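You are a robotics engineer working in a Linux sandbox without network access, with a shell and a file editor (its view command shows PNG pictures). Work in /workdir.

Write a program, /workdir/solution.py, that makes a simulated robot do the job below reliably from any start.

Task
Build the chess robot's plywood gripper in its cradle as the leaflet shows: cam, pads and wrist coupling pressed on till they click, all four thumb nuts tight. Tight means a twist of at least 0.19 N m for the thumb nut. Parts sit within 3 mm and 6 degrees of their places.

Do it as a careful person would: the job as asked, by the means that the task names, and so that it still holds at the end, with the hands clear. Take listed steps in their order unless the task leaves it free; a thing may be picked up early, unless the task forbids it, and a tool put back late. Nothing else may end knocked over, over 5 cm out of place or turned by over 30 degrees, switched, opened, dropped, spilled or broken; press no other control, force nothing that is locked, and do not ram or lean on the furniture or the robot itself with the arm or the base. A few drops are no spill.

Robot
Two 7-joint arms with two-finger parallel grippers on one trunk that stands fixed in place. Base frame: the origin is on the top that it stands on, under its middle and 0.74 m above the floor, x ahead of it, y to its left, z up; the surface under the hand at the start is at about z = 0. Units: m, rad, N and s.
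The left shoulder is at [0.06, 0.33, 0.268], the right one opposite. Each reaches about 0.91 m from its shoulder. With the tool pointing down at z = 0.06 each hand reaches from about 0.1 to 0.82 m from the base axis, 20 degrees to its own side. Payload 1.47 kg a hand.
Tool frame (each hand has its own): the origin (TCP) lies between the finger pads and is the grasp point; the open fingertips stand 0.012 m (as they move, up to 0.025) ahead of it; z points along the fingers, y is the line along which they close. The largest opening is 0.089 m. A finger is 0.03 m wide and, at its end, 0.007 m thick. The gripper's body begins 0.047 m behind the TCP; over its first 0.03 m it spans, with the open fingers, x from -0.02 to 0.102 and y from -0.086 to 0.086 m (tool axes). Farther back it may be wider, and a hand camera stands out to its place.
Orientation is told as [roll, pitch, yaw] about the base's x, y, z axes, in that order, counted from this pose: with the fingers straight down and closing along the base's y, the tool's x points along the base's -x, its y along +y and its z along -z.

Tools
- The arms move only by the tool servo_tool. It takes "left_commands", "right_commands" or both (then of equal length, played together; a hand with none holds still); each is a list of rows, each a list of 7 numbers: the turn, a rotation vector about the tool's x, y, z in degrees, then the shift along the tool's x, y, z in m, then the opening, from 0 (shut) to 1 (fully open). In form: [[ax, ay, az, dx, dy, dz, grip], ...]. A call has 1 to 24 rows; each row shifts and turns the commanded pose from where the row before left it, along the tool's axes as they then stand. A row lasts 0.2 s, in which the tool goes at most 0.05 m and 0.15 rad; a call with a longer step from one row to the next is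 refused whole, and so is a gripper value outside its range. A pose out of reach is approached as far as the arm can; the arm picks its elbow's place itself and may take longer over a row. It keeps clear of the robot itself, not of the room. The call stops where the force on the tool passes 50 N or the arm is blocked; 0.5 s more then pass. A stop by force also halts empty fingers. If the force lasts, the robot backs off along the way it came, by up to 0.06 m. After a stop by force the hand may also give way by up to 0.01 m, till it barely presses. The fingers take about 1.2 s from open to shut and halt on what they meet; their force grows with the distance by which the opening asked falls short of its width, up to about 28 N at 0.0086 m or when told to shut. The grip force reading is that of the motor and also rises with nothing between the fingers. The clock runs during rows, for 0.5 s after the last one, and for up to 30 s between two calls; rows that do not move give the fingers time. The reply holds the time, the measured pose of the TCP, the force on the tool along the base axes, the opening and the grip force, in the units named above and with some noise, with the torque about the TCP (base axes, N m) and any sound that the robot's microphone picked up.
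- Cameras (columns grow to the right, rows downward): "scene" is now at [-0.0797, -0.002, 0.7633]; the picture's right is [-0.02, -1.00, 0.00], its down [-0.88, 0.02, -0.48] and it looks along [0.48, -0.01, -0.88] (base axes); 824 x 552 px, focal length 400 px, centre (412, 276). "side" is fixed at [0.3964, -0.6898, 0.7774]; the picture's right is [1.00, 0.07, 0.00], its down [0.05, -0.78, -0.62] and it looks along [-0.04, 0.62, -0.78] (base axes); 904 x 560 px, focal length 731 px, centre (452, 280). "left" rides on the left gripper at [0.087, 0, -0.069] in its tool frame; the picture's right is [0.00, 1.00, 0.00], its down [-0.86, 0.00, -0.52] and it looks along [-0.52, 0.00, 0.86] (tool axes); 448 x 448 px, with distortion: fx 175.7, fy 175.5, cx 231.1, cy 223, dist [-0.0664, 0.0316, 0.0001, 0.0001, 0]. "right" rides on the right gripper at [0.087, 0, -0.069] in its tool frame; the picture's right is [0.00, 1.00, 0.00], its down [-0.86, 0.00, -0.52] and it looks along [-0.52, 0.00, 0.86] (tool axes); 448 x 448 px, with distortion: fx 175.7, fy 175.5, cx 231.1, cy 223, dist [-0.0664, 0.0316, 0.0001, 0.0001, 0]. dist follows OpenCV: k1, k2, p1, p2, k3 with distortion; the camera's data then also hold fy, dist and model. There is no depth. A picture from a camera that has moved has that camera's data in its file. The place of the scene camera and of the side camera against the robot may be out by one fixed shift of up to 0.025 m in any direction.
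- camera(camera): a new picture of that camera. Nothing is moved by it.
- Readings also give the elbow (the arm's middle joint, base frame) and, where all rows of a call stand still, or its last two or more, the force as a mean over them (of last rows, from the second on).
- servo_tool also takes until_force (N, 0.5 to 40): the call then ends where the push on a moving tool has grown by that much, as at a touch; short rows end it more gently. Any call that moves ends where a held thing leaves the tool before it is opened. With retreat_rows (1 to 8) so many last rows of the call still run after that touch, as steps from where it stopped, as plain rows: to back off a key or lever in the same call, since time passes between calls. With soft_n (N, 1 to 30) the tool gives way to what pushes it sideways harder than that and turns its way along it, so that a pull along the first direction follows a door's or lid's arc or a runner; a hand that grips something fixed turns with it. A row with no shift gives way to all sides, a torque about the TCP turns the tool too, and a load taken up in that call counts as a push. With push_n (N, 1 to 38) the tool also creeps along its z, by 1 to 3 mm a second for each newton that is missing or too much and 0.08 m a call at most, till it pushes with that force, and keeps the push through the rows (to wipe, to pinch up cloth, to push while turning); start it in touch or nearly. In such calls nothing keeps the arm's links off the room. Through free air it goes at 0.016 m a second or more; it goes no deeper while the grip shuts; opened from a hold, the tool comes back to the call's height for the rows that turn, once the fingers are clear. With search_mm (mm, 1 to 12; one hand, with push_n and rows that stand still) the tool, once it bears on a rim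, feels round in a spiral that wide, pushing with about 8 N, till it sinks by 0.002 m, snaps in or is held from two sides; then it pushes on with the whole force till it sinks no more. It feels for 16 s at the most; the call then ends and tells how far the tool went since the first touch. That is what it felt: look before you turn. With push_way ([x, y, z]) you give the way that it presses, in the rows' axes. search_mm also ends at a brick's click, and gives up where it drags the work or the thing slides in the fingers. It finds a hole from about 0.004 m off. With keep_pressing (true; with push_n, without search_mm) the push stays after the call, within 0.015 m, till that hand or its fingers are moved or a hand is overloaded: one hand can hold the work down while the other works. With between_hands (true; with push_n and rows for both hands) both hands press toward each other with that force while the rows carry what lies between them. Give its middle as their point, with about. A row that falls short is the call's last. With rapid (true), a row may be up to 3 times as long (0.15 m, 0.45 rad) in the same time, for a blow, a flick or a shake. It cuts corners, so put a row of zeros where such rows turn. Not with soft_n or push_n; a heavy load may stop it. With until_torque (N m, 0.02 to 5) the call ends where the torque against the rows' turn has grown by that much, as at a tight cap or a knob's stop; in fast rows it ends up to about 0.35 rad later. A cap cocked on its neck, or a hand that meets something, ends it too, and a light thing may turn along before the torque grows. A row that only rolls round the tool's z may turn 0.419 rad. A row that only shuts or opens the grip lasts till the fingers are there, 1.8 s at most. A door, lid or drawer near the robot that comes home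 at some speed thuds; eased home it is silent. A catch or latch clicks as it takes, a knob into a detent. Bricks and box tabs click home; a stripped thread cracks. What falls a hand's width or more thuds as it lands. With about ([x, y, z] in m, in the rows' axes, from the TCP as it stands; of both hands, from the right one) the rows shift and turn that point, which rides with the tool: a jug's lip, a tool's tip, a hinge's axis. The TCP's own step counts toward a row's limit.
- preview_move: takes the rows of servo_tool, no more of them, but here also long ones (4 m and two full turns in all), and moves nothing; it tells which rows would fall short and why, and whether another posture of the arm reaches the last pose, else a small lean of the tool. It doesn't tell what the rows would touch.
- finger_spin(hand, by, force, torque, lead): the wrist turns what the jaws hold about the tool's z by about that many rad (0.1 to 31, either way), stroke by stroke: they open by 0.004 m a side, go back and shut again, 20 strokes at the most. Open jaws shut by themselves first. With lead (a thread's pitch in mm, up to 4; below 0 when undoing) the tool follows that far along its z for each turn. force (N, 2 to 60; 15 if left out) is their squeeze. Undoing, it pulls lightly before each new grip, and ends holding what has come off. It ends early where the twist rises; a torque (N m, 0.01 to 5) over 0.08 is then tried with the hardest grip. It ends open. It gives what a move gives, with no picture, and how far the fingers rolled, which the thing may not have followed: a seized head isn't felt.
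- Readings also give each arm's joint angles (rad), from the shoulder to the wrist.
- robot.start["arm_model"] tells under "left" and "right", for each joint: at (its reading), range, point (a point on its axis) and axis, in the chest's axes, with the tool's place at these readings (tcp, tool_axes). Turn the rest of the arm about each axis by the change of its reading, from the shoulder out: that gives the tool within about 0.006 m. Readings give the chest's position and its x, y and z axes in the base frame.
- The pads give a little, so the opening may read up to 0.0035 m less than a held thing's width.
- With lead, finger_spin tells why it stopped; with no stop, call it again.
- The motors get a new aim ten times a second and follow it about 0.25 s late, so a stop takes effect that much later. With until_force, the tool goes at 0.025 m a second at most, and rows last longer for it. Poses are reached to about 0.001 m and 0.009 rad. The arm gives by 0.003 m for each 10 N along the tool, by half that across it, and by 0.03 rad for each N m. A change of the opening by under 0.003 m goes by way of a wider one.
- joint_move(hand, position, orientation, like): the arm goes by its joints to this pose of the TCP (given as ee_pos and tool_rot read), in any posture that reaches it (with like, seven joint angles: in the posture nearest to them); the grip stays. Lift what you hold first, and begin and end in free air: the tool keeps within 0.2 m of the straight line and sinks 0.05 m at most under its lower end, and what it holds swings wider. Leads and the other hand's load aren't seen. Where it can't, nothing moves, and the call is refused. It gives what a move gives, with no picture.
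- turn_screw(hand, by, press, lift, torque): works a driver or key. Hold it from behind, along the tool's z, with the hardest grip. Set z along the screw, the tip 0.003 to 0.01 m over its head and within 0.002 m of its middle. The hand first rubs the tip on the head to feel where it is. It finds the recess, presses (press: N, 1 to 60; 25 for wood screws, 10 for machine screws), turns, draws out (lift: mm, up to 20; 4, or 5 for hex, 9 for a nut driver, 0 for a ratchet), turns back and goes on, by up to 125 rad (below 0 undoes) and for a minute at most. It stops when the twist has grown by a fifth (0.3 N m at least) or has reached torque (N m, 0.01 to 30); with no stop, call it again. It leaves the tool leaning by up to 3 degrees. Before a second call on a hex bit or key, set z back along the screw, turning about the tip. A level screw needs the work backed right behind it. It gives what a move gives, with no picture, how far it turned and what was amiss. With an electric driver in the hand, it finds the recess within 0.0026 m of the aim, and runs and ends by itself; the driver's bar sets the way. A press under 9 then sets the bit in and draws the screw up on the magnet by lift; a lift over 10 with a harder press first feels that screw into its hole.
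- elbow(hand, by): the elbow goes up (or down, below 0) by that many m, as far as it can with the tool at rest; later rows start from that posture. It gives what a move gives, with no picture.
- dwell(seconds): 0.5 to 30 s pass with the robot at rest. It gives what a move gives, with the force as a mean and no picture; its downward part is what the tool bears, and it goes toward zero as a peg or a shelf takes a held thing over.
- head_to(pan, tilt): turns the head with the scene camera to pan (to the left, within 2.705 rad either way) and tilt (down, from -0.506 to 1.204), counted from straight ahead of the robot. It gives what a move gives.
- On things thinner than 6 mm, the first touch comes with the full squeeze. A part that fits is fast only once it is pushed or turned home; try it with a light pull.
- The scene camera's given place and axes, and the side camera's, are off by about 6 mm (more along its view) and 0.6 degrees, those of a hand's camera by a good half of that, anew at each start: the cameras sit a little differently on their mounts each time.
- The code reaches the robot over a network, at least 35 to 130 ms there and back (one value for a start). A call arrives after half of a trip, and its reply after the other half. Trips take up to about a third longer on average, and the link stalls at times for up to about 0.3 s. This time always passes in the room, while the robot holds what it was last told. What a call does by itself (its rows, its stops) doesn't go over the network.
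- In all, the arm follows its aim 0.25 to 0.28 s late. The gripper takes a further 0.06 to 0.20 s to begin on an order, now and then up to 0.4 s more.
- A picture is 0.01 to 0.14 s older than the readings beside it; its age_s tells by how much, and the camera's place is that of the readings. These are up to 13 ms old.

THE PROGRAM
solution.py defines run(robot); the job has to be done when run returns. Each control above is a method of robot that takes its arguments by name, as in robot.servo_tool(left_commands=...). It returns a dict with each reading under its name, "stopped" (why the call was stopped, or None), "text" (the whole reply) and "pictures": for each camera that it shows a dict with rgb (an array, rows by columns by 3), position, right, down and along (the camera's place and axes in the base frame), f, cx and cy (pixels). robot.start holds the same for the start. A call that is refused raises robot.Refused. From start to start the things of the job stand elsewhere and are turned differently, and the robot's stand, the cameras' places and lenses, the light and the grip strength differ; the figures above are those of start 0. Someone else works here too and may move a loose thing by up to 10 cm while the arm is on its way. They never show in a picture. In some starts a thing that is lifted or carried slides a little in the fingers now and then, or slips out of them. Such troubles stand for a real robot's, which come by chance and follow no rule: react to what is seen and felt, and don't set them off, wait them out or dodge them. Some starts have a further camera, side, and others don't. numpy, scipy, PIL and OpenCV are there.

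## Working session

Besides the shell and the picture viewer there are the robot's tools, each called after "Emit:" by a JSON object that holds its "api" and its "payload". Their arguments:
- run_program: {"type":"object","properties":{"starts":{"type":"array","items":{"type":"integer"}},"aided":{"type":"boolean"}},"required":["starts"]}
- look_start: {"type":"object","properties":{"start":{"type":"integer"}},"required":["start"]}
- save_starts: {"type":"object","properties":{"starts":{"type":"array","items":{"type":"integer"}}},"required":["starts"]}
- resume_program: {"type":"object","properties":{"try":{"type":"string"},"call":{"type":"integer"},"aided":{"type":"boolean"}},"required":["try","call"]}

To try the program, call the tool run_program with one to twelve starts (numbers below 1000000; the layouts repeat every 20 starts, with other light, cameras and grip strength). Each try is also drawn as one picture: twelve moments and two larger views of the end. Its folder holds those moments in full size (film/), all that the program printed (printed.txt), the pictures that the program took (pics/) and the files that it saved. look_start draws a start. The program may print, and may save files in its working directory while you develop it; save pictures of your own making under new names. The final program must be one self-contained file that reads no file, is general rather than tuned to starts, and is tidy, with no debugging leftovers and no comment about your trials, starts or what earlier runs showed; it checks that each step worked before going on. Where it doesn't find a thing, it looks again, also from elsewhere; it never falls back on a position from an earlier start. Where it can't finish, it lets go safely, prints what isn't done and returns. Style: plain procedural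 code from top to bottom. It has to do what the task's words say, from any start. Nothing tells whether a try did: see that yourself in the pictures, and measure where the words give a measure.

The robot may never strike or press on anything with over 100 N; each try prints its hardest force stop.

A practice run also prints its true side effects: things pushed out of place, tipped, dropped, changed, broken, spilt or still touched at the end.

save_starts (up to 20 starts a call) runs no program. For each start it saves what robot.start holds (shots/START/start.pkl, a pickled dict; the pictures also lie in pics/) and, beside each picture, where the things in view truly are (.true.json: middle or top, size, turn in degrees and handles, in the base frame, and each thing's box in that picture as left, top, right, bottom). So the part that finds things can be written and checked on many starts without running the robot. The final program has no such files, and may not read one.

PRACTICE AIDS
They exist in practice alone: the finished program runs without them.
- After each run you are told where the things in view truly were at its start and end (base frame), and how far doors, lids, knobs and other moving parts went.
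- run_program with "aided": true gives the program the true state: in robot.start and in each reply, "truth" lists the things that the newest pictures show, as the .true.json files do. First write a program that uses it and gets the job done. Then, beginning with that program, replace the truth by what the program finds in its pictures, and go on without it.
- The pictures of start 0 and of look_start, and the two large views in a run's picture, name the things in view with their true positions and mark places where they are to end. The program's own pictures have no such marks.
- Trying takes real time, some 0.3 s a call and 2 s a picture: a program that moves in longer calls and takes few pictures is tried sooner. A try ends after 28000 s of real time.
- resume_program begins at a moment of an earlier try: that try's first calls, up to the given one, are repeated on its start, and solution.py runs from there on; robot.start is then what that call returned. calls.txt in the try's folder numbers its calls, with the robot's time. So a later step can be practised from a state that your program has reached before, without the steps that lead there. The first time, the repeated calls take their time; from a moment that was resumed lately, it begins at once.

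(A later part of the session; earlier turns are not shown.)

```bash
cd /workdir/dev; cat p4_arm.py x_util.py
```

```text
# ---------------------------------------------------------------- the arms

FINGERS_DOWN = np.diag([-1.0, 1.0, -1.0])
WIDEST = 0.089
CAMERA = np.array([0.087, 0, -0.069])  # in the tool frame
ARM = {"robot": None, "reading": None, "grip": {}, "at work": set(HANDS), "held": None,
       "clicked": False, "popped": False}


def reading(hand, name):
    return np.array(ARM["reading"][f"{hand}_{name}"])


def hands_in_turn():
    return sorted(HANDS, key=lambda hand: hand not in ARM["at work"])


def tool_pose(hand):
    axes = Rotation.from_euler("xyz", reading(hand, "tool_rot")).as_matrix() @ FINGERS_DOWN
    return frame(reading(hand, "ee_pos"), axes)


def tool_axes(yaw, lean=0.0):
    """Fingers down, turned by yaw; a lean above zero raises the camera."""
    return spin(yaw) @ FINGERS_DOWN @ turn([0, lean, 0])


def forward(hand, joints):
    """The tool's pose, and a point and the direction of each joint's axis."""
    start = ARM["robot"].start
    model = start["arm_model"][hand]
    pose, points, axes = frame(start["chest position"]), [], []
    for point, axis, angle in zip(np.array(model["point"]), unit(np.array(model["axis"])), joints - model["at"]):
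        points.append(apply(pose, point))
        axes.append(pose[:3, :3] @ axis)
        step = turn(axis * angle)
        pose = pose @ frame(point - step @ point, step)
    return pose @ frame(model["tcp"], np.transpose(model["tool_axes"])), np.array(points), np.array(axes)


def shoulder(hand):
    start = ARM["robot"].start
    return np.add(start["chest position"], start["arm_model"][hand]["point"][0])


def solve_joints(hand, target, swivel, seed=None):
    """Joint angles for a tool pose with the third joint at swivel, or None."""
    side = -SIDE[hand]
    azimuth = heading(target[:3, 3] - shoulder(hand))
    roll = wrap(side * (azimuth - heading(target[:3, 1]) + np.pi / 2) - np.pi)
    joints = np.array([side * azimuth - swivel, 0.0, swivel, 1.9, 0.0, 1.2, roll] if seed is None else seed)
    joints[2] = swivel
    free = [0, 1, 3, 4, 5, 6]
    for _ in range(25):
        pose, points, axes = forward(hand, joints)
        error = np.r_[target[:3, 3] - pose[:3, 3], 0.3 * cv2.Rodrigues(target[:3, :3] @ pose[:3, :3].T)[0][:, 0]]
        if np.linalg.norm(error) < 3e-4:
            if seed is None:
                joints[6] = wrap(joints[6])
            low, high = np.transpose(ARM["robot"].start["arm_model"][hand]["range"])
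            return joints if np.all((joints > low + 0.15) & (joints < high - 0.15)) and abs(joints[5]) > 0.25 else None
        rates = np.vstack([np.cross(axes, pose[:3, 3] - points).T, 0.3 * axes.T])[:, free]
        step = np.linalg.solve(rates.T @ rates + 1e-4 * np.eye(6), rates.T @ error)
        joints[free] += step * min(1, 0.4 / np.abs(step).max())
    return None


def note(reply):
    ARM["reading"] = reply
    heard = reply["text"].partition("heard:")[2].partition("\n")[0]
    for sound in re.findall("snap|click|pop", heard):
        ARM.update(clicked=sound != "pop", popped=ARM["popped"] or sound == "pop")
    if ARM["held"] and "left the tool" in (reply.get("stopped") or ""):
        ARM["held"]["lost"] = True
    return reply


def rows_between(start, end, grip, step):
    vector = turn_of(start[:3, :3].T @ end[:3, :3])
    shift = end[:3, 3] - start[:3, 3]
    count = max(1, int(np.ceil(max(np.linalg.norm(shift) / step, np.linalg.norm(vector) / 0.14))))
    return [[*np.degrees(vector / count), *((start[:3, :3] @ turn(vector * i / count)).T @ shift / count), grip]
            for i in range(count)]


def still(hand, count):
    return [[0, 0, 0, 0, 0, 0, ARM["grip"][hand]]] * count


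def send(hand, rows, **options):
    rows = [[float(value) for value in row] for row in rows]
    return note(ARM["robot"].servo_tool(**{f"{hand}_commands": rows}, **options))


def move(hand, target, step=0.049, rest=0, **options):
    """A straight line, the slower and truer the shorter its steps; False where it was stopped."""
    rows = rows_between(tool_pose(hand), target, ARM["grip"][hand], step) + still(hand, rest)
    return not any(send(hand, rows[first:first + 24], **options)["stopped"] for first in range(0, len(rows), 24))


def move_up(hand, height, **options):
    return move(hand, raised(tool_pose(hand), height), **options)


def move_joints(hand, tool, like):
    angles = Rotation.from_matrix(tool[:3, :3] @ FINGERS_DOWN).as_euler("xyz")
    reply = note(ARM["robot"].joint_move(hand=hand, position=tool[:3, 3].tolist(), orientation=angles.tolist(),
                                         like=like.tolist()))
    if reply["stopped"]:
        check_hold()
        raise Trouble(f"the {hand} arm was stopped on its way")


def move_exactly(hand, tool):
    """A short move through free air, by the joints, which is the more exact way."""
    try:
        move_joints(hand, tool, reading(hand, "joint angles"))
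    except ARM["robot"].Refused:
        move(hand, tool, rest=1)


def push(hand, force, **options):
    """Presses straight down."""
    send(hand, still(hand, 3), push_n=force, push_way=(-tool_pose(hand)[2, :3]).tolist(), **options)
    check_hold()


def set_opening(hand, width):
    ARM["grip"][hand] = float(np.clip(width / WIDEST, 0, 1))
    send(hand, still(hand, 1))
    return float(reading(hand, "opening"))


def is_holding():
    held = ARM["held"]
    return bool(held) and not held["lost"] and reading(held["hand"], "opening") > held["width"] - 5 * MM


def check_hold():
    if ARM["held"] and not is_holding():
        raise Trouble(f"the {ARM['held']['thing']['kind']} has slipped out")


def held_pose():
    return tool_pose(ARM["held"]["hand"]) @ ARM["held"]["in tool"]


def take_view(hand):
    time.sleep(0.3)
    picture = ARM["robot"].camera(camera=hand)["pictures"][hand]
    return make_view(hand, picture, tool_pose(hand), float(reading(hand, "opening")))


import pickle
np.set_printoptions(precision=4,suppress=True,linewidth=200)
LAST={'n':0}
def begin(robot):
    if 'arm_model' not in robot.start: print('no arm model');robot.start['arm_model']=pickle.load(open('/workdir/shots/0/start.pkl','rb'))['arm_model']
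    ARM['robot']=robot;note(robot.start)
    for h in HANDS: ARM['grip'][h]=float(np.clip(reading(h,'opening')/0.0885,0,1))
def take_view(hand):
    time.sleep(0.3)
    r=ARM['robot'].camera(camera=hand)
    LAST['r']=r;LAST['n']+=1
    r['state']={k:v for k,v in ARM['reading'].items() if k not in('pictures','truth')}
    pickle.dump(r,open('v%03d.pkl'%LAST['n'],'wb'))
    v=make_view(hand,r['pictures'][hand],tool_pose(hand),float(reading(hand,'opening')));v['n']=LAST['n']
    return v
def extra():
    t=ARM['reading']['text'].split('\n')
    return [l.replace('; the commanded pose is now the measured one','') for l in t if not l.startswith(('left_','right_','chest','head pan','clock','stops so','left joints','right joints'))]
def st(h,tag=''):
    print(tag,'t',ARM['reading']['clock'],'F',reading(h,'contact_force'),'M',reading(h,'moment'),'op',reading(h,'opening'),'gf',reading(h,'grip_force'),extra())
def pp(T): return np.r_[T[:3,3]*1000,np.degrees(turn_of(T[:3,:3]))].round(1)
_joint_line=joint_line
def joint_line(hand,goal,target):
    try: _joint_line(hand,goal,target)
    except ARM['robot'].Refused as e: LOG('REFUSED',hand,goal,e);raise
    d=np.abs(reading(hand,'joint angles')-goal).max()
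    if d>0.4: LOG('LIKE MISSED',hand,goal,reading(hand,'joint angles'))
_LOGF=open('log.txt','a',buffering=1)
def LOG(*a): print('%6.1f %4.0f'%(ARM['reading']['clock'],time.process_time()),*a,file=_LOGF)
def DEBUG(*a): pass
_print=print
def print(*a,**k):
    _print(*a,**k)
    if 'file' not in k: LOG('PRINT',*a)
def truths(word):
    T=LAST['r'].get('truth') or []
    return [(t['name'],np.round(np.array(t['centre'])*1000,1).tolist(),t.get('yaw'),t.get('tilt')) for t in T if word.split()[-1] in t['name']]
def nut_yaw(hand):
    p=tool_pose(hand)[:2,3]
    return [(round(t['centre'][2]*1000),t['yaw']) for t in ARM['reading'].get('truth') or [] if 'nut' in t['name'] and np.linalg.norm(t['centre'][:2]-p)<0.01]
_note=note
def note(reply):
    LAST['calls']=LAST.get('calls',0)+1
    _note(reply)
    if reply.get('stopped') and 'as much as was asked' not in reply['stopped'] or 'heard' in reply['text'] or 'out of reach' in reply['text']: LOG('  !',extra())
    return reply
def dump_state(tag):
    pickle.dump(dict(THINGS=THINGS,ROOM={k:v for k,v in ROOM.items()},MOUNT=MOUNT,ARM={k:v for k,v in ARM.items() if k not in('robot','reading')},start=ARM['robot'].start if 'arm_model' in ARM['robot'].start else None,n=LAST['n']),open('state_%s.pk'%tag,'wb'))
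_work_on=work_on
def work_on(step,mishaps):
    LAST['round']=LAST.get('round',0)+1
    LOG('==== step',step,STEPS[step][0],'round',LAST['round'],'calls',LAST['calls']+LAST['n']-1)
    dump_state('%03d'%LAST['round'])
    _work_on(step,mishaps)
_run=run
def run(robot):
    try: _run(robot)
    except BaseException:
        import traceback;LOG(traceback.format_exc());_print('CRASH',traceback.format_exc()[-300:])
    import resource;LOG('END',resource.getrusage(resource.RUSAGE_SELF).ru_maxrss//1024)
_get_bearings=get_bearings
def get_bearings():
    _get_bearings();LOG('base',pp(ROOM['base']),'truth',truths('plate'),{k:missing(k) for k in SHAPES if missing(k)})
_assemble=assemble
def assemble():
    import os
    _assemble()
_w2=work_on
def work_on(step,mishaps):
    import os
    if os.path.exists('/workdir/dev/STOP') or ARM['reading']['clock']>2700: raise SystemError('dev stop')
    _w2(step,mishaps)
```

```bash
cd /workdir/dev; ./guard.sh 85; ls STOP 2>/dev/null; cat guard.sh; free -m; df -h /workdir | tail -1
```

```text
#!/bin/bash
# guard.sh minutes : lets dev runs stop at their next round after that long
rm -f /workdir/dev/STOP; pkill -f "sleep 99.[0-9]*m" 2>/dev/null
id=$RANDOM; echo $id > /workdir/dev/guard.id
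setsid nohup bash -c "sleep $(( $1 * 60 )); [ \"\$(cat /workdir/dev/guard.id)\" = $id ] && touch /workdir/dev/STOP" >/dev/null 2>&1 &
               total        used        free      shared  buff/cache   available
Mem:            3987         349        3660          13         202        3638
Swap:              0           0           0
/dev/vda        252G  7.0G   75G   9% /
```

Emit:
{"api": "run_program", "payload": {"starts": [50,51,52,53,54,55,56,57,58,59,63,64], "aided": true}}

```text
start 50: the program ran to its end; ended at 2013 s after 1202 calls; force stops 0; side effects: none; picture: runs/032_start50/film.png
truly, at the start (base frame, m): servo motor middle [0.172, 0.007, 0.017], turned -178.0 degrees; pivot bush middle [0.315, 0.119, 0.033], turned 96.0 degrees; plywood finger middle [0.238, 0.293, 0.026], turned -51.0 degrees; collar middle [0.34, 0.288, 0.019], turned -19.0 degrees; pivot bush middle [0.191, 0.145, 0.009], turned -94.0 degrees; plywood finger middle [0.253, -0.01, 0.026], turned 160.0 degrees; collar middle [0.445, 0.39, 0.005], turned 20.0 degrees; spacer middle [0.29, -0.234, 0.039], turned -30.0 degrees; spacer middle [0.209, -0.255, 0.025], turned -179.0 degrees; spacer middle [0.398, -0.102, 0.039], turned 91.0 degrees; spacer middle [0.196, -0.208, 0.006], turned 97.0 degrees; cover plate middle [0.432, -0.205, 0.026], turned -166.0 degrees; oval cam middle [0.357, 0.408, 0.006], turned -53.0 degrees; grip pad middle [0.21, 0.115, 0.007], turned -35.0 degrees; grip pad middle [0.5, 0.339, 0.021], turned 158.0 degrees; thumb nut middle [0.203, -0.167, 0.007], turned -153.0 degrees
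truly, at the end (base frame, m): servo motor middle [0.451, -0.024, 0.04], turned -91.0 degrees; pivot bush middle [0.402, 0.001, 0.042], turned 100.0 degrees; plywood finger middle [0.377, 0.002, 0.061], turned -91.0 degrees; collar middle [0.402, 0.001, 0.066], turned -80.0 degrees; pivot bush middle [0.401, -0.048, 0.042], turned -158.0 degrees; plywood finger middle [0.376, -0.048, 0.061], turned -91.0 degrees; collar middle [0.401, -0.048, 0.066], turned 48.0 degrees; spacer middle [0.467, 0.021, 0.047], turned -69.0 degrees; spacer middle [0.466, -0.07, 0.047], turned -15.0 degrees; spacer middle [0.377, 0.022, 0.047], turned -52.0 degrees; spacer middle [0.375, -0.068, 0.047], turned -100.0 degrees; cover plate middle [0.421, -0.024, 0.083], turned 179.0 degrees; oval cam middle [0.441, -0.024, 0.056], turned -91.0 degrees; grip pad middle [0.303, -0.045, 0.068], turned -54.0 degrees; grip pad middle [0.304, 0.001, 0.068], turned 129.0 degrees; thumb nut middle [0.467, 0.021, 0.084], turned 142.0 degrees
Trying again, as the left hand does not get there.
Trying again, as the right hand does not get there.
The gripper is built.

start 51: the program ran to its end; ended at 1875 s after 1131 calls; force stops 0; side effects: none; picture: runs/032_start51/film.png
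truly, at the start (base frame, m): servo motor middle [0.203, 0.008, 0.017], turned 163.0 degrees; pivot bush middle [0.389, 0.351, 0.033], turned -64.0 degrees; plywood finger middle [0.386, 0.173, 0.026], turned -90.0 degrees; collar middle [0.446, 0.238, 0.019], turned -128.0 degrees; pivot bush middle [0.343, 0.291, 0.033], turned -11.0 degrees; plywood finger middle [0.386, 0.1, 0.026], turned -90.0 degrees; collar middle [0.179, 0.066, 0.005], turned 78.0 degrees; spacer middle [0.326, -0.068, 0.039], turned 119.0 degrees; spacer middle [0.228, -0.255, 0.039], turned 36.0 degrees; spacer middle [0.224, -0.181, 0.039], turned -89.0 degrees; spacer middle [0.208, -0.212, 0.025], turned 162.0 degrees; cover plate middle [0.457, -0.237, 0.026], turned -87.0 degrees; oval cam middle [0.512, 0.027, 0.02], turned 2.0 degrees; grip pad middle [0.461, 0.395, 0.007], turned 60.0 degrees; grip pad middle [0.264, -0.013, 0.021], turned -50.0 degrees; thumb nut middle [0.453, -0.38, 0.021], turned 67.0 degrees
truly, at the end (base frame, m): servo motor middle [0.451, -0.024, 0.04], turned -91.0 degrees; pivot bush middle [0.4, -0.048, 0.042], turned -24.0 degrees; plywood finger middle [0.376, 0.002, 0.061], turned -91.0 degrees; collar middle [0.4, -0.048, 0.066], turned -132.0 degrees; pivot bush middle [0.401, 0.0, 0.042], turned -57.0 degrees; plywood finger middle [0.375, -0.048, 0.061], turned -91.0 degrees; collar middle [0.401, 0.0, 0.066], turned 78.0 degrees; spacer middle [0.465, -0.07, 0.047], turned 136.0 degrees; spacer middle [0.375, -0.068, 0.047], turned 81.0 degrees; spacer middle [0.466, 0.02, 0.047], turned -121.0 degrees; spacer middle [0.376, 0.022, 0.047], turned 157.0 degrees; cover plate middle [0.421, -0.024, 0.083], turned -91.0 degrees; oval cam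 middle [0.441, -0.024, 0.056], turned 89.0 degrees; grip pad middle [0.303, 0.002, 0.068], turned 35.0 degrees; grip pad middle [0.302, -0.045, 0.068], turned -82.0 degrees; thumb nut middle [0.467, 0.02, 0.084], turned -19.0 degrees
Trying again, as the servo is not where it was seen.
Trying again, as the left hand does not get there.
Trying again, as the left hand does not get there.
Trying again, as the fingers met something on their way down.
Trying again, as the right hand does not get there.
Trying again, as the fingers met something on their way down.
The gripper is built.

start 52: the program ran to its end; ended at 1825 s after 1117 calls; force stops 0; side effects: none; picture: runs/032_start52/film.png
truly, at the start (base frame, m): servo motor middle [0.274, -0.002, 0.031], turned -137.0 degrees; pivot bush middle [0.355, 0.301, 0.033], turned 32.0 degrees; plywood finger middle [0.559, 0.295, 0.02], turned 141.0 degrees; collar middle [0.328, 0.046, 0.019], turned -31.0 degrees; pivot bush middle [0.502, 0.113, 0.033], turned -13.0 degrees; plywood finger middle [0.181, -0.103, 0.012], turned -7.0 degrees; collar middle [0.329, -0.025, 0.019], turned 75.0 degrees; spacer middle [0.209, 0.131, 0.025], turned -135.0 degrees; spacer middle [0.292, -0.119, 0.039], turned -4.0 degrees; spacer middle [0.298, -0.166, 0.039], turned -1.0 degrees; spacer middle [0.31, -0.358, 0.039], turned -32.0 degrees; cover plate middle [0.439, -0.199, 0.026], turned -90.0 degrees; oval cam middle [0.2, 0.22, 0.006], turned 163.0 degrees; grip pad middle [0.164, 0.061, 0.007], turned -17.0 degrees; grip pad middle [0.456, 0.314, 0.021], turned -11.0 degrees; thumb nut middle [0.179, -0.356, 0.007], turned -135.0 degrees
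truly, at the end (base frame, m): servo motor middle [0.45, -0.023, 0.04], turned -90.0 degrees; pivot bush middle [0.4, 0.0, 0.042], turned 17.0 degrees; plywood finger middle [0.375, 0.002, 0.061], turned -91.0 degrees; collar middle [0.4, 0.001, 0.066], turned 5.0 degrees; pivot bush middle [0.4, -0.048, 0.042], turned 2.0 degrees; plywood finger middle [0.375, -0.049, 0.061], turned -91.0 degrees; collar middle [0.4, -0.047, 0.066], turned 61.0 degrees; spacer middle [0.376, -0.069, 0.047], turned -119.0 degrees; spacer middle [0.375, 0.021, 0.047], turned -19.0 degrees; spacer middle [0.465, 0.021, 0.047], turned -123.0 degrees; spacer middle [0.466, -0.069, 0.047], turned 98.0 degrees; cover plate middle [0.42, -0.023, 0.083], turned 0.0 degrees; oval cam middle [0.44, -0.023, 0.056], turned 90.0 degrees; grip pad middle [0.302, -0.046, 0.068], turned -36.0 degrees; grip pad middle [0.302, 0.002, 0.068], turned -53.0 degrees; thumb nut middle [0.465, 0.022, 0.084], turned 56.0 degrees
Trying again, as the cam is not where it was seen.
The gripper is built.

start 53: the program ran to its end; ended at 2720 s after 1782 calls; force stops 0; side effects: none; picture: runs/032_start53/film.png
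truly, at the start (base frame, m): servo motor middle [0.495, 0.339, 0.031], turned 34.0 degrees; pivot bush middle [0.3, 0.306, 0.033], turned -61.0 degrees; plywood finger middle [0.203, -0.001, 0.018], turned -172.0 degrees; collar middle [0.501, 0.153, 0.019], turned 101.0 degrees; pivot bush middle [0.305, 0.163, 0.033], turned -175.0 degrees; plywood finger middle [0.404, 0.126, 0.026], turned 149.0 degrees; collar middle [0.272, 0.393, 0.005], turned -118.0 degrees; spacer middle [0.212, -0.169, 0.025], turned 171.0 degrees; spacer middle [0.206, -0.333, 0.025], turned -135.0 degrees; spacer middle [0.355, -0.205, 0.039], turned -164.0 degrees; spacer middle [0.548, -0.3, 0.025], turned 52.0 degrees; cover plate middle [0.439, -0.199, 0.026], turned -90.0 degrees; oval cam middle [0.242, 0.214, 0.02], turned 73.0 degrees; grip pad middle [0.309, -0.104, 0.021], turned -41.0 degrees; grip pad middle [0.447, 0.355, 0.021], turned -5.0 degrees; thumb nut middle [0.17, -0.258, 0.007], turned 142.0 degrees
truly, at the end (base frame, m): servo motor middle [0.45, -0.024, 0.04], turned -90.0 degrees; pivot bush middle [0.4, 0.0, 0.042], turned -78.0 degrees; plywood finger middle [0.375, 0.001, 0.061], turned -90.0 degrees; collar middle [0.401, -0.048, 0.066], turned -11.0 degrees; pivot bush middle [0.4, -0.048, 0.042], turned -168.0 degrees; plywood finger middle [0.375, -0.05, 0.061], turned -90.0 degrees; collar middle [0.4, 0.0, 0.066], turned -10.0 degrees; spacer middle [0.376, 0.021, 0.048], turned 98.0 degrees; spacer middle [0.206, -0.333, 0.025], turned -135.0 degrees; spacer middle [0.466, 0.021, 0.048], turned 173.0 degrees; spacer middle [0.466, -0.069, 0.048], turned 159.0 degrees; cover plate middle [0.439, -0.199, 0.026], turned -90.0 degrees; oval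 cam middle [0.44, -0.024, 0.056], turned 90.0 degrees; grip pad middle [0.302, -0.001, 0.068], turned -44.0 degrees; grip pad middle [0.302, -0.048, 0.068], turned -99.0 degrees; thumb nut middle [0.17, -0.258, 0.007], turned 142.0 degrees
Trying again, as the left finger is not where it was seen.
Trying again, as the left finger is not where it was seen.
Trying again, as the left finger is not where it was seen.
Trying again, as the right finger is not where it was seen.
Trying again, as the right finger is not where it was seen.
Trying again, as the right finger is not where it was seen.
Trying again, as the collar has slipped out.
Trying again, as the pad is not where it was seen.
Trying again, as the pad does not go on.
Trying again, as the spacer is not where it was seen.
Trying again, as the fingers missed the spacer.
Trying again, as the fingers missed the spacer.
CRASH ^^^^^^^^^^^^^^^^^^^^^
  File "solution.py", line 2063, in work_on
    if os.path.exists('/workdir/dev/STOP') or ARM['reading']['clock']>2700: raise SystemError('dev stop')
                                                                            ^^^^^^^^^^^^^^^^^^^^^^^^^^^^^
SystemError: dev stop

start 54: the program ran to its end; ended at 1144 s after 695 calls; force stops 0; side effects: none; picture: runs/032_start54/film.png
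truly, at the start (base frame, m): servo motor middle [0.463, 0.1, 0.031], turned 173.0 degrees; pivot bush middle [0.195, 0.393, 0.033], turned -135.0 degrees; plywood finger middle [0.343, 0.413, 0.025], turned 175.0 degrees; collar middle [0.158, 0.216, 0.009], turned -64.0 degrees; pivot bush middle [0.278, 0.272, 0.033], turned 15.0 degrees; plywood finger middle [0.409, 0.219, 0.026], turned 171.0 degrees; collar middle [0.414, 0.396, 0.019], turned -102.0 degrees; spacer middle [0.252, -0.066, 0.039], turned 2.0 degrees; spacer middle [0.327, -0.265, 0.039], turned -74.0 degrees; spacer middle [0.431, -0.365, 0.025], turned -65.0 degrees; spacer middle [0.185, -0.034, 0.039], turned 107.0 degrees; cover plate middle [0.389, -0.149, 0.026], turned -90.0 degrees; oval cam middle [0.217, 0.145, 0.02], turned 163.0 degrees; grip pad middle [0.177, 0.258, 0.021], turned -90.0 degrees; grip pad middle [0.136, 0.168, 0.007], turned -23.0 degrees; thumb nut middle [0.194, 0.022, 0.021], turned 1.0 degrees
truly, at the end (base frame, m): servo motor middle [0.401, 0.027, 0.04], turned -90.0 degrees; pivot bush middle [0.351, 0.051, 0.042], turned 53.0 degrees; plywood finger middle [0.326, 0.053, 0.061], turned -93.0 degrees; collar middle [0.351, 0.002, 0.066], turned -65.0 degrees; pivot bush middle [0.351, 0.003, 0.042], turned 38.0 degrees; plywood finger middle [0.326, 0.001, 0.061], turned -91.0 degrees; collar middle [0.351, 0.051, 0.066], turned -86.0 degrees; spacer middle [0.252, -0.066, 0.039], turned 2.0 degrees; spacer middle [0.327, -0.265, 0.039], turned -74.0 degrees; spacer middle [0.431, -0.365, 0.025], turned -65.0 degrees; spacer middle [0.185, -0.034, 0.039], turned 107.0 degrees; cover plate middle [0.389, -0.149, 0.026], turned -90.0 degrees; oval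 cam middle [0.391, 0.027, 0.056], turned -90.0 degrees; grip pad middle [0.253, 0.056, 0.068], turned 56.0 degrees; grip pad middle [0.253, 0.004, 0.068], turned -87.0 degrees; thumb nut middle [0.194, 0.022, 0.021], turned 1.0 degrees
Trying again, as the right hand does not get there.
Trying again, as the right hand does not get there.
Trying again, as the right arm does not reach.
Trying again, as the right arm does not reach.
Trying again, as the right arm does not reach.
Trying again, as the right arm does not reach.
Trying again, as the right arm does not reach.
Trying again, as the right arm does not reach.
Trying again, as the right arm does not reach.
Trying again, as the right arm does not reach.
Stopped, as the spacer could not be fitted.  Not done: spacer, spacer, spacer, spacer, cover, nut, nut, nut, nut, coupling.

start 55: the program ran to its end; ended at 1617 s after 984 calls; force stops 0; side effects: none; picture: runs/032_start55/film.png
truly, at the start (base frame, m): servo motor middle [0.558, 0.372, 0.017], turned 49.0 degrees; pivot bush middle [0.503, 0.174, 0.033], turned 159.0 degrees; plywood finger middle [0.272, 0.071, 0.026], turned -166.0 degrees; collar middle [0.505, 0.256, 0.019], turned -119.0 degrees; pivot bush middle [0.393, 0.499, 0.019], turned -170.0 degrees; plywood finger middle [0.416, 0.338, 0.026], turned -111.0 degrees; collar middle [0.293, 0.441, 0.019], turned -100.0 degrees; spacer middle [0.207, -0.083, 0.025], turned 124.0 degrees; spacer middle [0.366, 0.185, 0.039], turned -145.0 degrees; spacer middle [0.51, -0.282, 0.039], turned -91.0 degrees; spacer middle [0.169, -0.104, 0.025], turned -176.0 degrees; cover plate middle [0.443, -0.151, 0.026], turned -103.0 degrees; oval cam middle [0.257, 0.319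, 0.02], turned -77.0 degrees; grip pad middle [0.208, 0.035, 0.007], turned 105.0 degrees; grip pad middle [0.197, 0.328, 0.007], turned -118.0 degrees; thumb nut middle [0.323, -0.27, 0.021], turned -34.0 degrees
truly, at the end (base frame, m): servo motor middle [0.451, 0.076, 0.04], turned -91.0 degrees; pivot bush middle [0.401, 0.052, 0.042], turned 173.0 degrees; plywood finger middle [0.376, 0.102, 0.061], turned -91.0 degrees; collar middle [0.401, 0.1, 0.066], turned -90.0 degrees; pivot bush middle [0.401, 0.101, 0.042], turned 175.0 degrees; plywood finger middle [0.376, 0.051, 0.061], turned -91.0 degrees; collar middle [0.401, 0.052, 0.066], turned -87.0 degrees; spacer middle [0.467, 0.12, 0.047], turned 81.0 degrees; spacer middle [0.375, 0.032, 0.047], turned -118.0 degrees; spacer middle [0.465, 0.03, 0.047], turned 52.0 degrees; spacer middle [0.377, 0.122, 0.047], turned 153.0 degrees; cover plate middle [0.421, 0.077, 0.083], turned -91.0 degrees; oval cam middle [0.441, 0.076, 0.056], turned -90.0 degrees; grip pad middle [0.303, 0.054, 0.068], turned -175.0 degrees; grip pad middle [0.303, 0.102, 0.068], turned 91.0 degrees; thumb nut middle [0.375, 0.032, 0.084], turned -26.0 degrees
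Trying again, as the fingers met something on their way down.
The gripper is built.

start 56: the program ran to its end; ended at 4 s after 2 calls; force stops 0; side effects: none; picture: runs/032_start56/film.png
truly, at the start (base frame, m): servo motor middle [0.552, 0.32, 0.01], turned 84.0 degrees; pivot bush middle [0.349, 0.319, 0.019], turned 172.0 degrees; plywood finger middle [0.188, 0.227, 0.021], turned -129.0 degrees; collar middle [0.542, 0.237, 0.005], turned -112.0 degrees; pivot bush middle [0.374, 0.039, 0.033], turned 171.0 degrees; plywood finger middle [0.395, 0.106, 0.026], turned -107.0 degrees; collar middle [0.505, 0.074, 0.019], turned -51.0 degrees; spacer middle [0.254, -0.007, 0.039], turned -138.0 degrees; spacer middle [0.194, -0.223, 0.025], turned 82.0 degrees; spacer middle [0.342, -0.452, 0.039], turned -27.0 degrees; spacer middle [0.223, -0.177, 0.039], turned -104.0 degrees; cover plate middle [0.439, -0.249, 0.026], turned -90.0 degrees; oval cam middle [0.225, 0.128, 0.02], turned 109.0 degrees; grip pad middle [0.418, 0.026, 0.021], turned 63.0 degrees; grip pad middle [0.456, 0.016, 0.021], turned -27.0 degrees; thumb nut middle [0.171, -0.021, 0.007], turned -90.0 degrees
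truly, at the end (base frame, m): servo motor middle [0.552, 0.32, 0.01], turned 84.0 degrees; pivot bush middle [0.349, 0.319, 0.019], turned 172.0 degrees; plywood finger middle [0.188, 0.227, 0.021], turned -129.0 degrees; collar middle [0.542, 0.237, 0.005], turned -112.0 degrees; pivot bush middle [0.374, 0.039, 0.033], turned 171.0 degrees; plywood finger middle [0.395, 0.106, 0.026], turned -107.0 degrees; collar middle [0.505, 0.074, 0.019], turned -51.0 degrees; spacer middle [0.254, -0.007, 0.039], turned -138.0 degrees; spacer middle [0.194, -0.223, 0.025], turned 82.0 degrees; spacer middle [0.342, -0.452, 0.039], turned -27.0 degrees; spacer middle [0.223, -0.177, 0.039], turned -104.0 degrees; cover plate middle [0.439, -0.249, 0.026], turned -90.0 degrees; oval cam middle [0.225, 0.128, 0.02], turned 109.0 degrees; grip pad middle [0.418, 0.026, 0.021], turned 63.0 degrees; grip pad middle [0.456, 0.016, 0.021], turned -27.0 degrees; thumb nut middle [0.171, -0.021, 0.007], turned -90.0 degrees
Stopped, as the left arm was stopped on its way.  Not done: plate, servo, cam, bush, bush, left finger, right finger, collar, collar, pad, pad, spacer, spacer, spacer, spacer, cover, nut, nut, nut, nut, coupling.

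start 57: the program ran to its end; ended at 1784 s after 1090 calls; force stops 0; side effects: none; picture: runs/032_start57/film.png
truly, at the start (base frame, m): servo motor middle [0.415, 0.253, 0.031], turned -78.0 degrees; pivot bush middle [0.429, 0.07, 0.033], turned -111.0 degrees; plywood finger middle [0.176, 0.081, 0.012], turned 26.0 degrees; collar middle [0.273, 0.009, 0.019], turned -105.0 degrees; pivot bush middle [0.511, 0.15, 0.033], turned 36.0 degrees; plywood finger middle [0.298, 0.371, 0.021], turned 108.0 degrees; collar middle [0.502, 0.253, 0.019], turned -69.0 degrees; spacer middle [0.349, 0.196, 0.039], turned -5.0 degrees; spacer middle [0.259, -0.313, 0.039], turned -68.0 degrees; spacer middle [0.444, -0.372, 0.039], turned -25.0 degrees; spacer middle [0.188, -0.064, 0.025], turned 65.0 degrees; cover plate middle [0.427, -0.188, 0.026], turned 77.0 degrees; oval cam middle [0.465, 0.171, 0.02], turned -171.0 degrees; grip pad middle [0.27, 0.23, 0.021], turned 47.0 degrees; grip pad middle [0.274, -0.192, 0.021], turned 118.0 degrees; thumb nut middle [0.346, 0.136, 0.021], turned 82.0 degrees
truly, at the end (base frame, m): servo motor middle [0.452, -0.024, 0.04], turned -90.0 degrees; pivot bush middle [0.402, -0.048, 0.042], turned -97.0 degrees; plywood finger middle [0.377, 0.002, 0.061], turned -90.0 degrees; collar middle [0.402, -0.047, 0.066], turned -96.0 degrees; pivot bush middle [0.402, 0.001, 0.042], turned 9.0 degrees; plywood finger middle [0.377, -0.049, 0.061], turned -89.0 degrees; collar middle [0.402, 0.0, 0.066], turned -141.0 degrees; spacer middle [0.466, -0.069, 0.047], turned 114.0 degrees; spacer middle [0.376, 0.021, 0.047], turned -84.0 degrees; spacer middle [0.376, -0.069, 0.047], turned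 -25.0 degrees; spacer middle [0.467, 0.021, 0.047], turned 98.0 degrees; cover plate middle [0.422, -0.024, 0.083], turned 90.0 degrees; oval cam middle [0.442, -0.024, 0.056], turned -89.0 degrees; grip pad middle [0.304, -0.048, 0.068], turned 48.0 degrees; grip pad middle [0.304, 0.001, 0.068], turned 97.0 degrees; thumb nut middle [0.377, 0.021, 0.084], turned 17.0 degrees
Trying again, as the fingers missed the left finger.
Trying again, as the left hand does not get there.
Trying again, as the left hand does not get there.
The gripper is built.

start 58: the program ran to its end; ended at 1878 s after 1121 calls; force stops 0; side effects: none; picture: runs/032_start58/film.png
truly, at the start (base frame, m): servo motor middle [0.514, 0.09, 0.031], turned -171.0 degrees; pivot bush middle [0.197, 0.387, 0.019], turned -54.0 degrees; plywood finger middle [0.301, 0.322, 0.026], turned -174.0 degrees; collar middle [0.305, 0.504, 0.005], turned -11.0 degrees; pivot bush middle [0.467, 0.318, 0.033], turned 14.0 degrees; plywood finger middle [0.387, 0.261, 0.026], turned -165.0 degrees; collar middle [0.245, 0.307, 0.019], turned 77.0 degrees; spacer middle [0.228, -0.287, 0.039], turned 48.0 degrees; spacer middle [0.451, -0.012, 0.039], turned -118.0 degrees; spacer middle [0.276, -0.262, 0.039], turned -68.0 degrees; spacer middle [0.518, -0.012, 0.039], turned 103.0 degrees; cover plate middle [0.439, -0.099, 0.026], turned -90.0 degrees; oval cam middle [0.475, 0.208, 0.02], turned -176.0 degrees; grip pad middle [0.209, 0.334, 0.007], turned 5.0 degrees; grip pad middle [0.283, -0.136, 0.021], turned 17.0 degrees; thumb nut middle [0.174, -0.085, 0.007], turned -96.0 degrees
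truly, at the end (base frame, m): servo motor middle [0.452, 0.076, 0.04], turned -90.0 degrees; pivot bush middle [0.402, 0.052, 0.042], turned 156.0 degrees; plywood finger middle [0.377, 0.102, 0.061], turned -89.0 degrees; collar middle [0.402, 0.101, 0.066], turned -70.0 degrees; pivot bush middle [0.402, 0.101, 0.042], turned -14.0 degrees; plywood finger middle [0.376, 0.051, 0.061], turned -91.0 degrees; collar middle [0.402, 0.052, 0.066], turned 108.0 degrees; spacer middle [0.466, 0.031, 0.047], turned -146.0 degrees; spacer middle [0.377, 0.122, 0.047], turned -157.0 degrees; spacer middle [0.467, 0.121, 0.047], turned -112.0 degrees; spacer middle [0.376, 0.031, 0.047], turned 141.0 degrees; cover plate middle [0.421, 0.077, 0.083], turned -90.0 degrees; oval cam middle [0.442, 0.076, 0.056], turned -91.0 degrees; grip pad middle [0.303, 0.053, 0.068], turned -172.0 degrees; grip pad middle [0.304, 0.1, 0.068], turned -7.0 degrees; thumb nut middle [0.467, 0.121, 0.084], turned -75.0 degrees
Trying again, as the left finger is not where it was seen.
The gripper is built.

start 59: the program ran to its end; ended at 1966 s after 1172 calls; force stops 0; side effects: none; picture: runs/032_start59/film.png
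truly, at the start (base frame, m): servo motor middle [0.398, 0.345, 0.031], turned 69.0 degrees; pivot bush middle [0.199, 0.176, 0.019], turned 164.0 degrees; plywood finger middle [0.545, 0.288, 0.02], turned 22.0 degrees; collar middle [0.423, 0.2, 0.019], turned 62.0 degrees; pivot bush middle [0.317, 0.368, 0.019], turned 155.0 degrees; plywood finger middle [0.375, 0.113, 0.026], turned 90.0 degrees; collar middle [0.186, 0.022, 0.005], turned 1.0 degrees; spacer middle [0.234, 0.012, 0.039], turned -90.0 degrees; spacer middle [0.251, -0.367, 0.039], turned 31.0 degrees; spacer middle [0.532, -0.368, 0.025], turned -159.0 degrees; spacer middle [0.434, -0.283, 0.039], turned 39.0 degrees; cover plate middle [0.447, -0.174, 0.026], turned 26.0 degrees; oval cam middle [0.345, 0.295, 0.02], turned -173.0 degrees; grip pad middle [0.207, 0.075, 0.007], turned 57.0 degrees; grip pad middle [0.252, 0.371, 0.007], turned 45.0 degrees; thumb nut middle [0.238, -0.176, 0.021], turned -123.0 degrees
truly, at the end (base frame, m): servo motor middle [0.451, -0.024, 0.04], turned -90.0 degrees; pivot bush middle [0.401, 0.0, 0.042], turned 145.0 degrees; plywood finger middle [0.375, 0.002, 0.061], turned -91.0 degrees; collar middle [0.401, -0.048, 0.066], turned 82.0 degrees; pivot bush middle [0.401, -0.048, 0.042], turned 115.0 degrees; plywood finger middle [0.376, -0.049, 0.061], turned -91.0 degrees; collar middle [0.401, 0.0, 0.066], turned 0.0 degrees; spacer middle [0.466, -0.068, 0.047], turned 51.0 degrees; spacer middle [0.376, 0.022, 0.047], turned 171.0 degrees; spacer middle [0.376, -0.068, 0.047], turned -158.0 degrees; spacer middle [0.466, 0.021, 0.047], turned 33.0 degrees; cover plate middle [0.42, -0.024, 0.083], turned 0.0 degrees; oval cam middle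 [0.441, -0.024, 0.056], turned -91.0 degrees; grip pad middle [0.303, -0.047, 0.068], turned 97.0 degrees; grip pad middle [0.302, 0.002, 0.068], turned -33.0 degrees; thumb nut middle [0.376, -0.068, 0.084], turned -127.0 degrees
Trying again, as the bush has slipped out.
Trying again, as the left hand does not get there.
The gripper is built.

start 63: the program ran to its end; ended at 2005 s after 1209 calls; force stops 0; side effects: none; picture: runs/032_start63/film.png
truly, at the start (base frame, m): servo motor middle [0.243, 0.297, 0.031], turned -54.0 degrees; pivot bush middle [0.232, 0.224, 0.033], turned -107.0 degrees; plywood finger middle [0.168, 0.112, 0.012], turned -172.0 degrees; collar middle [0.53, 0.197, 0.009], turned 64.0 degrees; pivot bush middle [0.494, 0.339, 0.033], turned 146.0 degrees; plywood finger middle [0.396, 0.144, 0.026], turned -78.0 degrees; collar middle [0.275, 0.185, 0.019], turned 46.0 degrees; spacer middle [0.412, -0.368, 0.039], turned -7.0 degrees; spacer middle [0.365, -0.396, 0.039], turned -120.0 degrees; spacer middle [0.197, -0.406, 0.006], turned 93.0 degrees; spacer middle [0.266, -0.014, 0.039], turned -39.0 degrees; cover plate middle [0.404, -0.194, 0.026], turned 69.0 degrees; oval cam middle [0.292, 0.383, 0.006], turned 123.0 degrees; grip pad middle [0.395, 0.208, 0.021], turned -117.0 degrees; grip pad middle [0.258, -0.207, 0.021], turned -45.0 degrees; thumb nut middle [0.386, -0.307, 0.021], turned -35.0 degrees
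truly, at the end (base frame, m): servo motor middle [0.451, -0.023, 0.04], turned -90.0 degrees; pivot bush middle [0.4, -0.048, 0.042], turned -99.0 degrees; plywood finger middle [0.375, 0.003, 0.061], turned -91.0 degrees; collar middle [0.401, -0.048, 0.066], turned 99.0 degrees; pivot bush middle [0.401, 0.001, 0.042], turned 143.0 degrees; plywood finger middle [0.376, -0.049, 0.061], turned -91.0 degrees; collar middle [0.401, 0.001, 0.066], turned 33.0 degrees; spacer middle [0.465, 0.022, 0.047], turned -144.0 degrees; spacer middle [0.465, -0.068, 0.047], turned 6.0 degrees; spacer middle [0.375, -0.068, 0.047], turned -128.0 degrees; spacer middle [0.376, 0.021, 0.047], turned -53.0 degrees; cover plate middle [0.42, -0.023, 0.083], turned 90.0 degrees; oval cam middle [0.441, -0.023, 0.056], turned 89.0 degrees; grip pad middle [0.303, -0.046, 0.068], turned -129.0 degrees; grip pad middle [0.302, 0.002, 0.068], turned -59.0 degrees; thumb nut middle [0.466, 0.022, 0.084], turned -11.0 degrees
Trying again, as the left hand does not get there.
The gripper is built.

start 64: the program ran to its end; ended at 1872 s after 1130 calls; force stops 0; side effects: none; picture: runs/032_start64/film.png
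truly, at the start (base frame, m): servo motor middle [0.553, 0.302, 0.017], turned -79.0 degrees; pivot bush middle [0.433, 0.281, 0.033], turned -54.0 degrees; plywood finger middle [0.21, 0.263, 0.019], turned -172.0 degrees; collar middle [0.226, 0.108, 0.019], turned 146.0 degrees; pivot bush middle [0.549, 0.357, 0.019], turned 108.0 degrees; plywood finger middle [0.431, 0.178, 0.026], turned -60.0 degrees; collar middle [0.249, 0.012, 0.019], turned 8.0 degrees; spacer middle [0.294, -0.153, 0.039], turned 144.0 degrees; spacer middle [0.257, -0.076, 0.039], turned 13.0 degrees; spacer middle [0.167, -0.317, 0.025], turned 114.0 degrees; spacer middle [0.324, -0.383, 0.039], turned 104.0 degrees; cover plate middle [0.439, -0.199, 0.026], turned -90.0 degrees; oval cam middle [0.353, 0.281, 0.02], turned -22.0 degrees; grip pad middle [0.173, 0.069, 0.007], turned -101.0 degrees; grip pad middle [0.465, -0.111, 0.021], turned -118.0 degrees; thumb nut middle [0.187, -0.247, 0.007], turned -29.0 degrees
truly, at the end (base frame, m): servo motor middle [0.451, -0.023, 0.04], turned -90.0 degrees; pivot bush middle [0.4, 0.001, 0.042], turned -83.0 degrees; plywood finger middle [0.375, 0.002, 0.061], turned -89.0 degrees; collar middle [0.401, -0.048, 0.066], turned 160.0 degrees; pivot bush middle [0.4, -0.047, 0.042], turned 135.0 degrees; plywood finger middle [0.376, -0.049, 0.061], turned -91.0 degrees; collar middle [0.4, 0.0, 0.066], turned 8.0 degrees; spacer middle [0.375, 0.021, 0.047], turned 115.0 degrees; spacer middle [0.466, 0.022, 0.047], turned 50.0 degrees; spacer middle [0.375, -0.068, 0.047], turned -53.0 degrees; spacer middle [0.466, -0.069, 0.047], turned -126.0 degrees; cover plate middle [0.42, -0.023, 0.083], turned -90.0 degrees; grip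 pad middle [0.302, -0.001, 0.068], turned -117.0 degrees; grip pad middle [0.303, -0.047, 0.068], turned 107.0 degrees; thumb nut middle [0.466, 0.022, 0.084], turned 129.0 degrees; thumb nut middle [0.375, -0.068, 0.084], turned -29.0 degrees
Trying again, as the right finger is not where it was seen.
Trying again, as the right arm does not reach.
The gripper is built.
```

```bash
cd /workdir/dev; cat lg.sh; for d in ../runs/032_*; do echo $d $(grep END $d/log.txt) pops $(grep -c pop $d/log.txt); done; cat ../runs/032_start56/log.txt; cat ../runs/032_start56/calls.txt | cut -c1-400; grep -E "gripped|ran|pull" ../runs/032_start50/log.txt | head -40
```

```text
#!/bin/bash
# lg.sh dir from_time to_time
awk -v a=${2:-0} -v b=${3:-99999} '$1>=a && $1<=b' /workdir/runs/$1/log.txt | grep -v " found \| push " | sed -e 's/\["stopped in row . (.* hand): the force on the tool changed by as much.*$/[touch]/' -e "s/'the .* tool went since the first touch: /went /" -e "s/'stopped in row . (.* hand): it sank and bears again, or is held from two sides'/sank/" -e 's/  */ /g' -e 's/\[ /[/g' -e 's/-0\. /0 /g' -e 's/ 0\. / 0 /g' | cut -c1-${4:-170}
../runs/032_start50 2012.5 254 END 237 pops 0
../runs/032_start51 1875.3 181 END 239 pops 0
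../runs/032_start52 1824.7 192 END 241 pops 0
../runs/032_start53 2719.5 414 END 242 pops 0
../runs/032_start54 1143.5 145 END 239 pops 0
../runs/032_start55 1616.6 151 END 240 pops 0
../runs/032_start56 4.1 3 END 95 pops 0
../runs/032_start57 1784.3 171 END 238 pops 0
../runs/032_start58 1878.5 182 END 238 pops 0
../runs/032_start59 1965.8 186 END 240 pops 0
../runs/032_start63 2004.7 216 END 239 pops 0
../runs/032_start64 1872.0 204 END 238 pops 0
   4.1    3   ! ['the left forearm leant on something, up to 59 N', 'hardest press of base, trunk or arm so far: 59 N', 'stopped (left hand): the arm was blocked (forearm on something outside)']
   4.1    3 PRINT Stopped, as the left arm was stopped on its way.  Not done: plate, servo, cam, bush, bush, left finger, right finger, collar, collar, pad, pad, spacer, spacer, spacer, spacer, cover, nut, nut, nut, nut, coupling.
   4.1    3 END 95
1 1.7 s joint_move
2 4.1 s joint_move
1340.3  192 gripped 0.0251 28.2 [-1.6  1.2  0. ] [(85, 91.0)]
1343.7  192 ran 4.74 -0.07 [(84, 169.0)]
1344.5  192 pull 0.21 [(84, 154.0)] 0.0251 [-0.3 -0.4  0.6]
1345.2  192 pull 0.3 [(84, 144.0)] 0.0255 [-1.3 -3.4  0.8]
1352.0  192 gripped 0.0257 28.1 [-2.2  0.   0.4] [(84, 144.0)]
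1352.9  192 ran 0.16 -0.01 [(84, 143.0)]
1353.7  192 pull 0.21 [(84, 143.0)] 0.0261 [0.7 0.8 0.4]
1354.5  192 pull 0.27 [(84, 143.0)] 0.0257 [ 0.   0.4 -0.3]
1355.2  192 pull 0.1 [(84, 143.0)] 0.0257 [ 2.6 -1.4  0. ]
1356.0  192 pull 0.23 [(84, 142.0)] 0.0257 [ 1.8 -1.9  0.8]
1356.8  192 pull -0.01 [(84, 143.0)] 0.0257 [ 0.4 -2.   0.2]
1357.6  192 pull 0.19 [(84, 142.0)] 0.0259 [ 2.1 -3.7  0. ]
1358.5  192 pull 0.15 [(84, 142.0)] 0.0255 [-1.3 -3.4  1.5]
1359.2  192 pull 0.21 [(84, 142.0)] 0.0259 [-0.5 -2.7  1.6]
1360.0  192 pull 0.27 [(84, 142.0)] 0.0253 [-2.5 -1.4  0.4]
1475.3  196 gripped 0.0259 28.5 [-0.7  0.5  0.9] []
1478.5  196 ran 4.68 0.01 []
1479.3  196 pull 0.11 [] 0.0251 [-0.1 -0.3 -0.4]
1480.1  196 pull 0.3 [] 0.0251 [-2.2 -0.1  0.2]
1486.8  196 gripped 0.0257 28.8 [-0.6 -0.1  0.8] []
1487.7  196 ran 0.14 -0.16 []
1489.3  196 pull 0.14 [] 0.0263 [ 1.5 -2.4 -0.5]
1490.1  196 pull 0.2 [] 0.0253 [ 0.3 -2.2 -0.1]
1491.0  196 pull 0.16 [] 0.0258 [-1.7 -0.9 -0.5]
1491.8  196 pull 0.28 [] 0.0258 [-1.6 -1.5 -0.7]
1492.6  196 pull 0.12 [] 0.0258 [-2.4 -1.6  0.7]
1493.3  196 pull 0.28 [] 0.0258 [-3.3 -0.4 -0.5]
1494.2  196 pull 0.05 [] 0.0258 [-2.5  0.   0.3]
1495.0  196 pull 0.22 [] 0.026 [-1.8 -0.3  0.2]
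1593.6  198 gripped 0.026 28.0 [-0.3  0.6  0.7] []
1596.9  198 ran 4.73 -0.04 []
1597.7  198 pull 0.06 [] 0.0252 [ 0.4  0.6 -0.1]
1598.4  198 pull 0.25 [] 0.0252 [ 0.8 -0.3 -0.2]
1605.0  198 gripped 0.0258 28.0 [-1.   0.  -0.1] []
1605.9  198 ran 0.16 -0.14 []
1606.7  198 pull 0.26 [] 0.0261 [ 0.5 -0.2  0.6]
1607.5  198 pull 0.2 [] 0.0249 [ 0.6 -3.   1.6]
1608.3  198 pull 0.15 [] 0.0259 [-0.1 -2.4  0.8]
1609.0  198 pull 0.31 [] 0.0257 [-0.3 -2.   0.6]
1609.8  198 pull 0.12 [] 0.0257 [-1.5 -2.6 -0.4]
```

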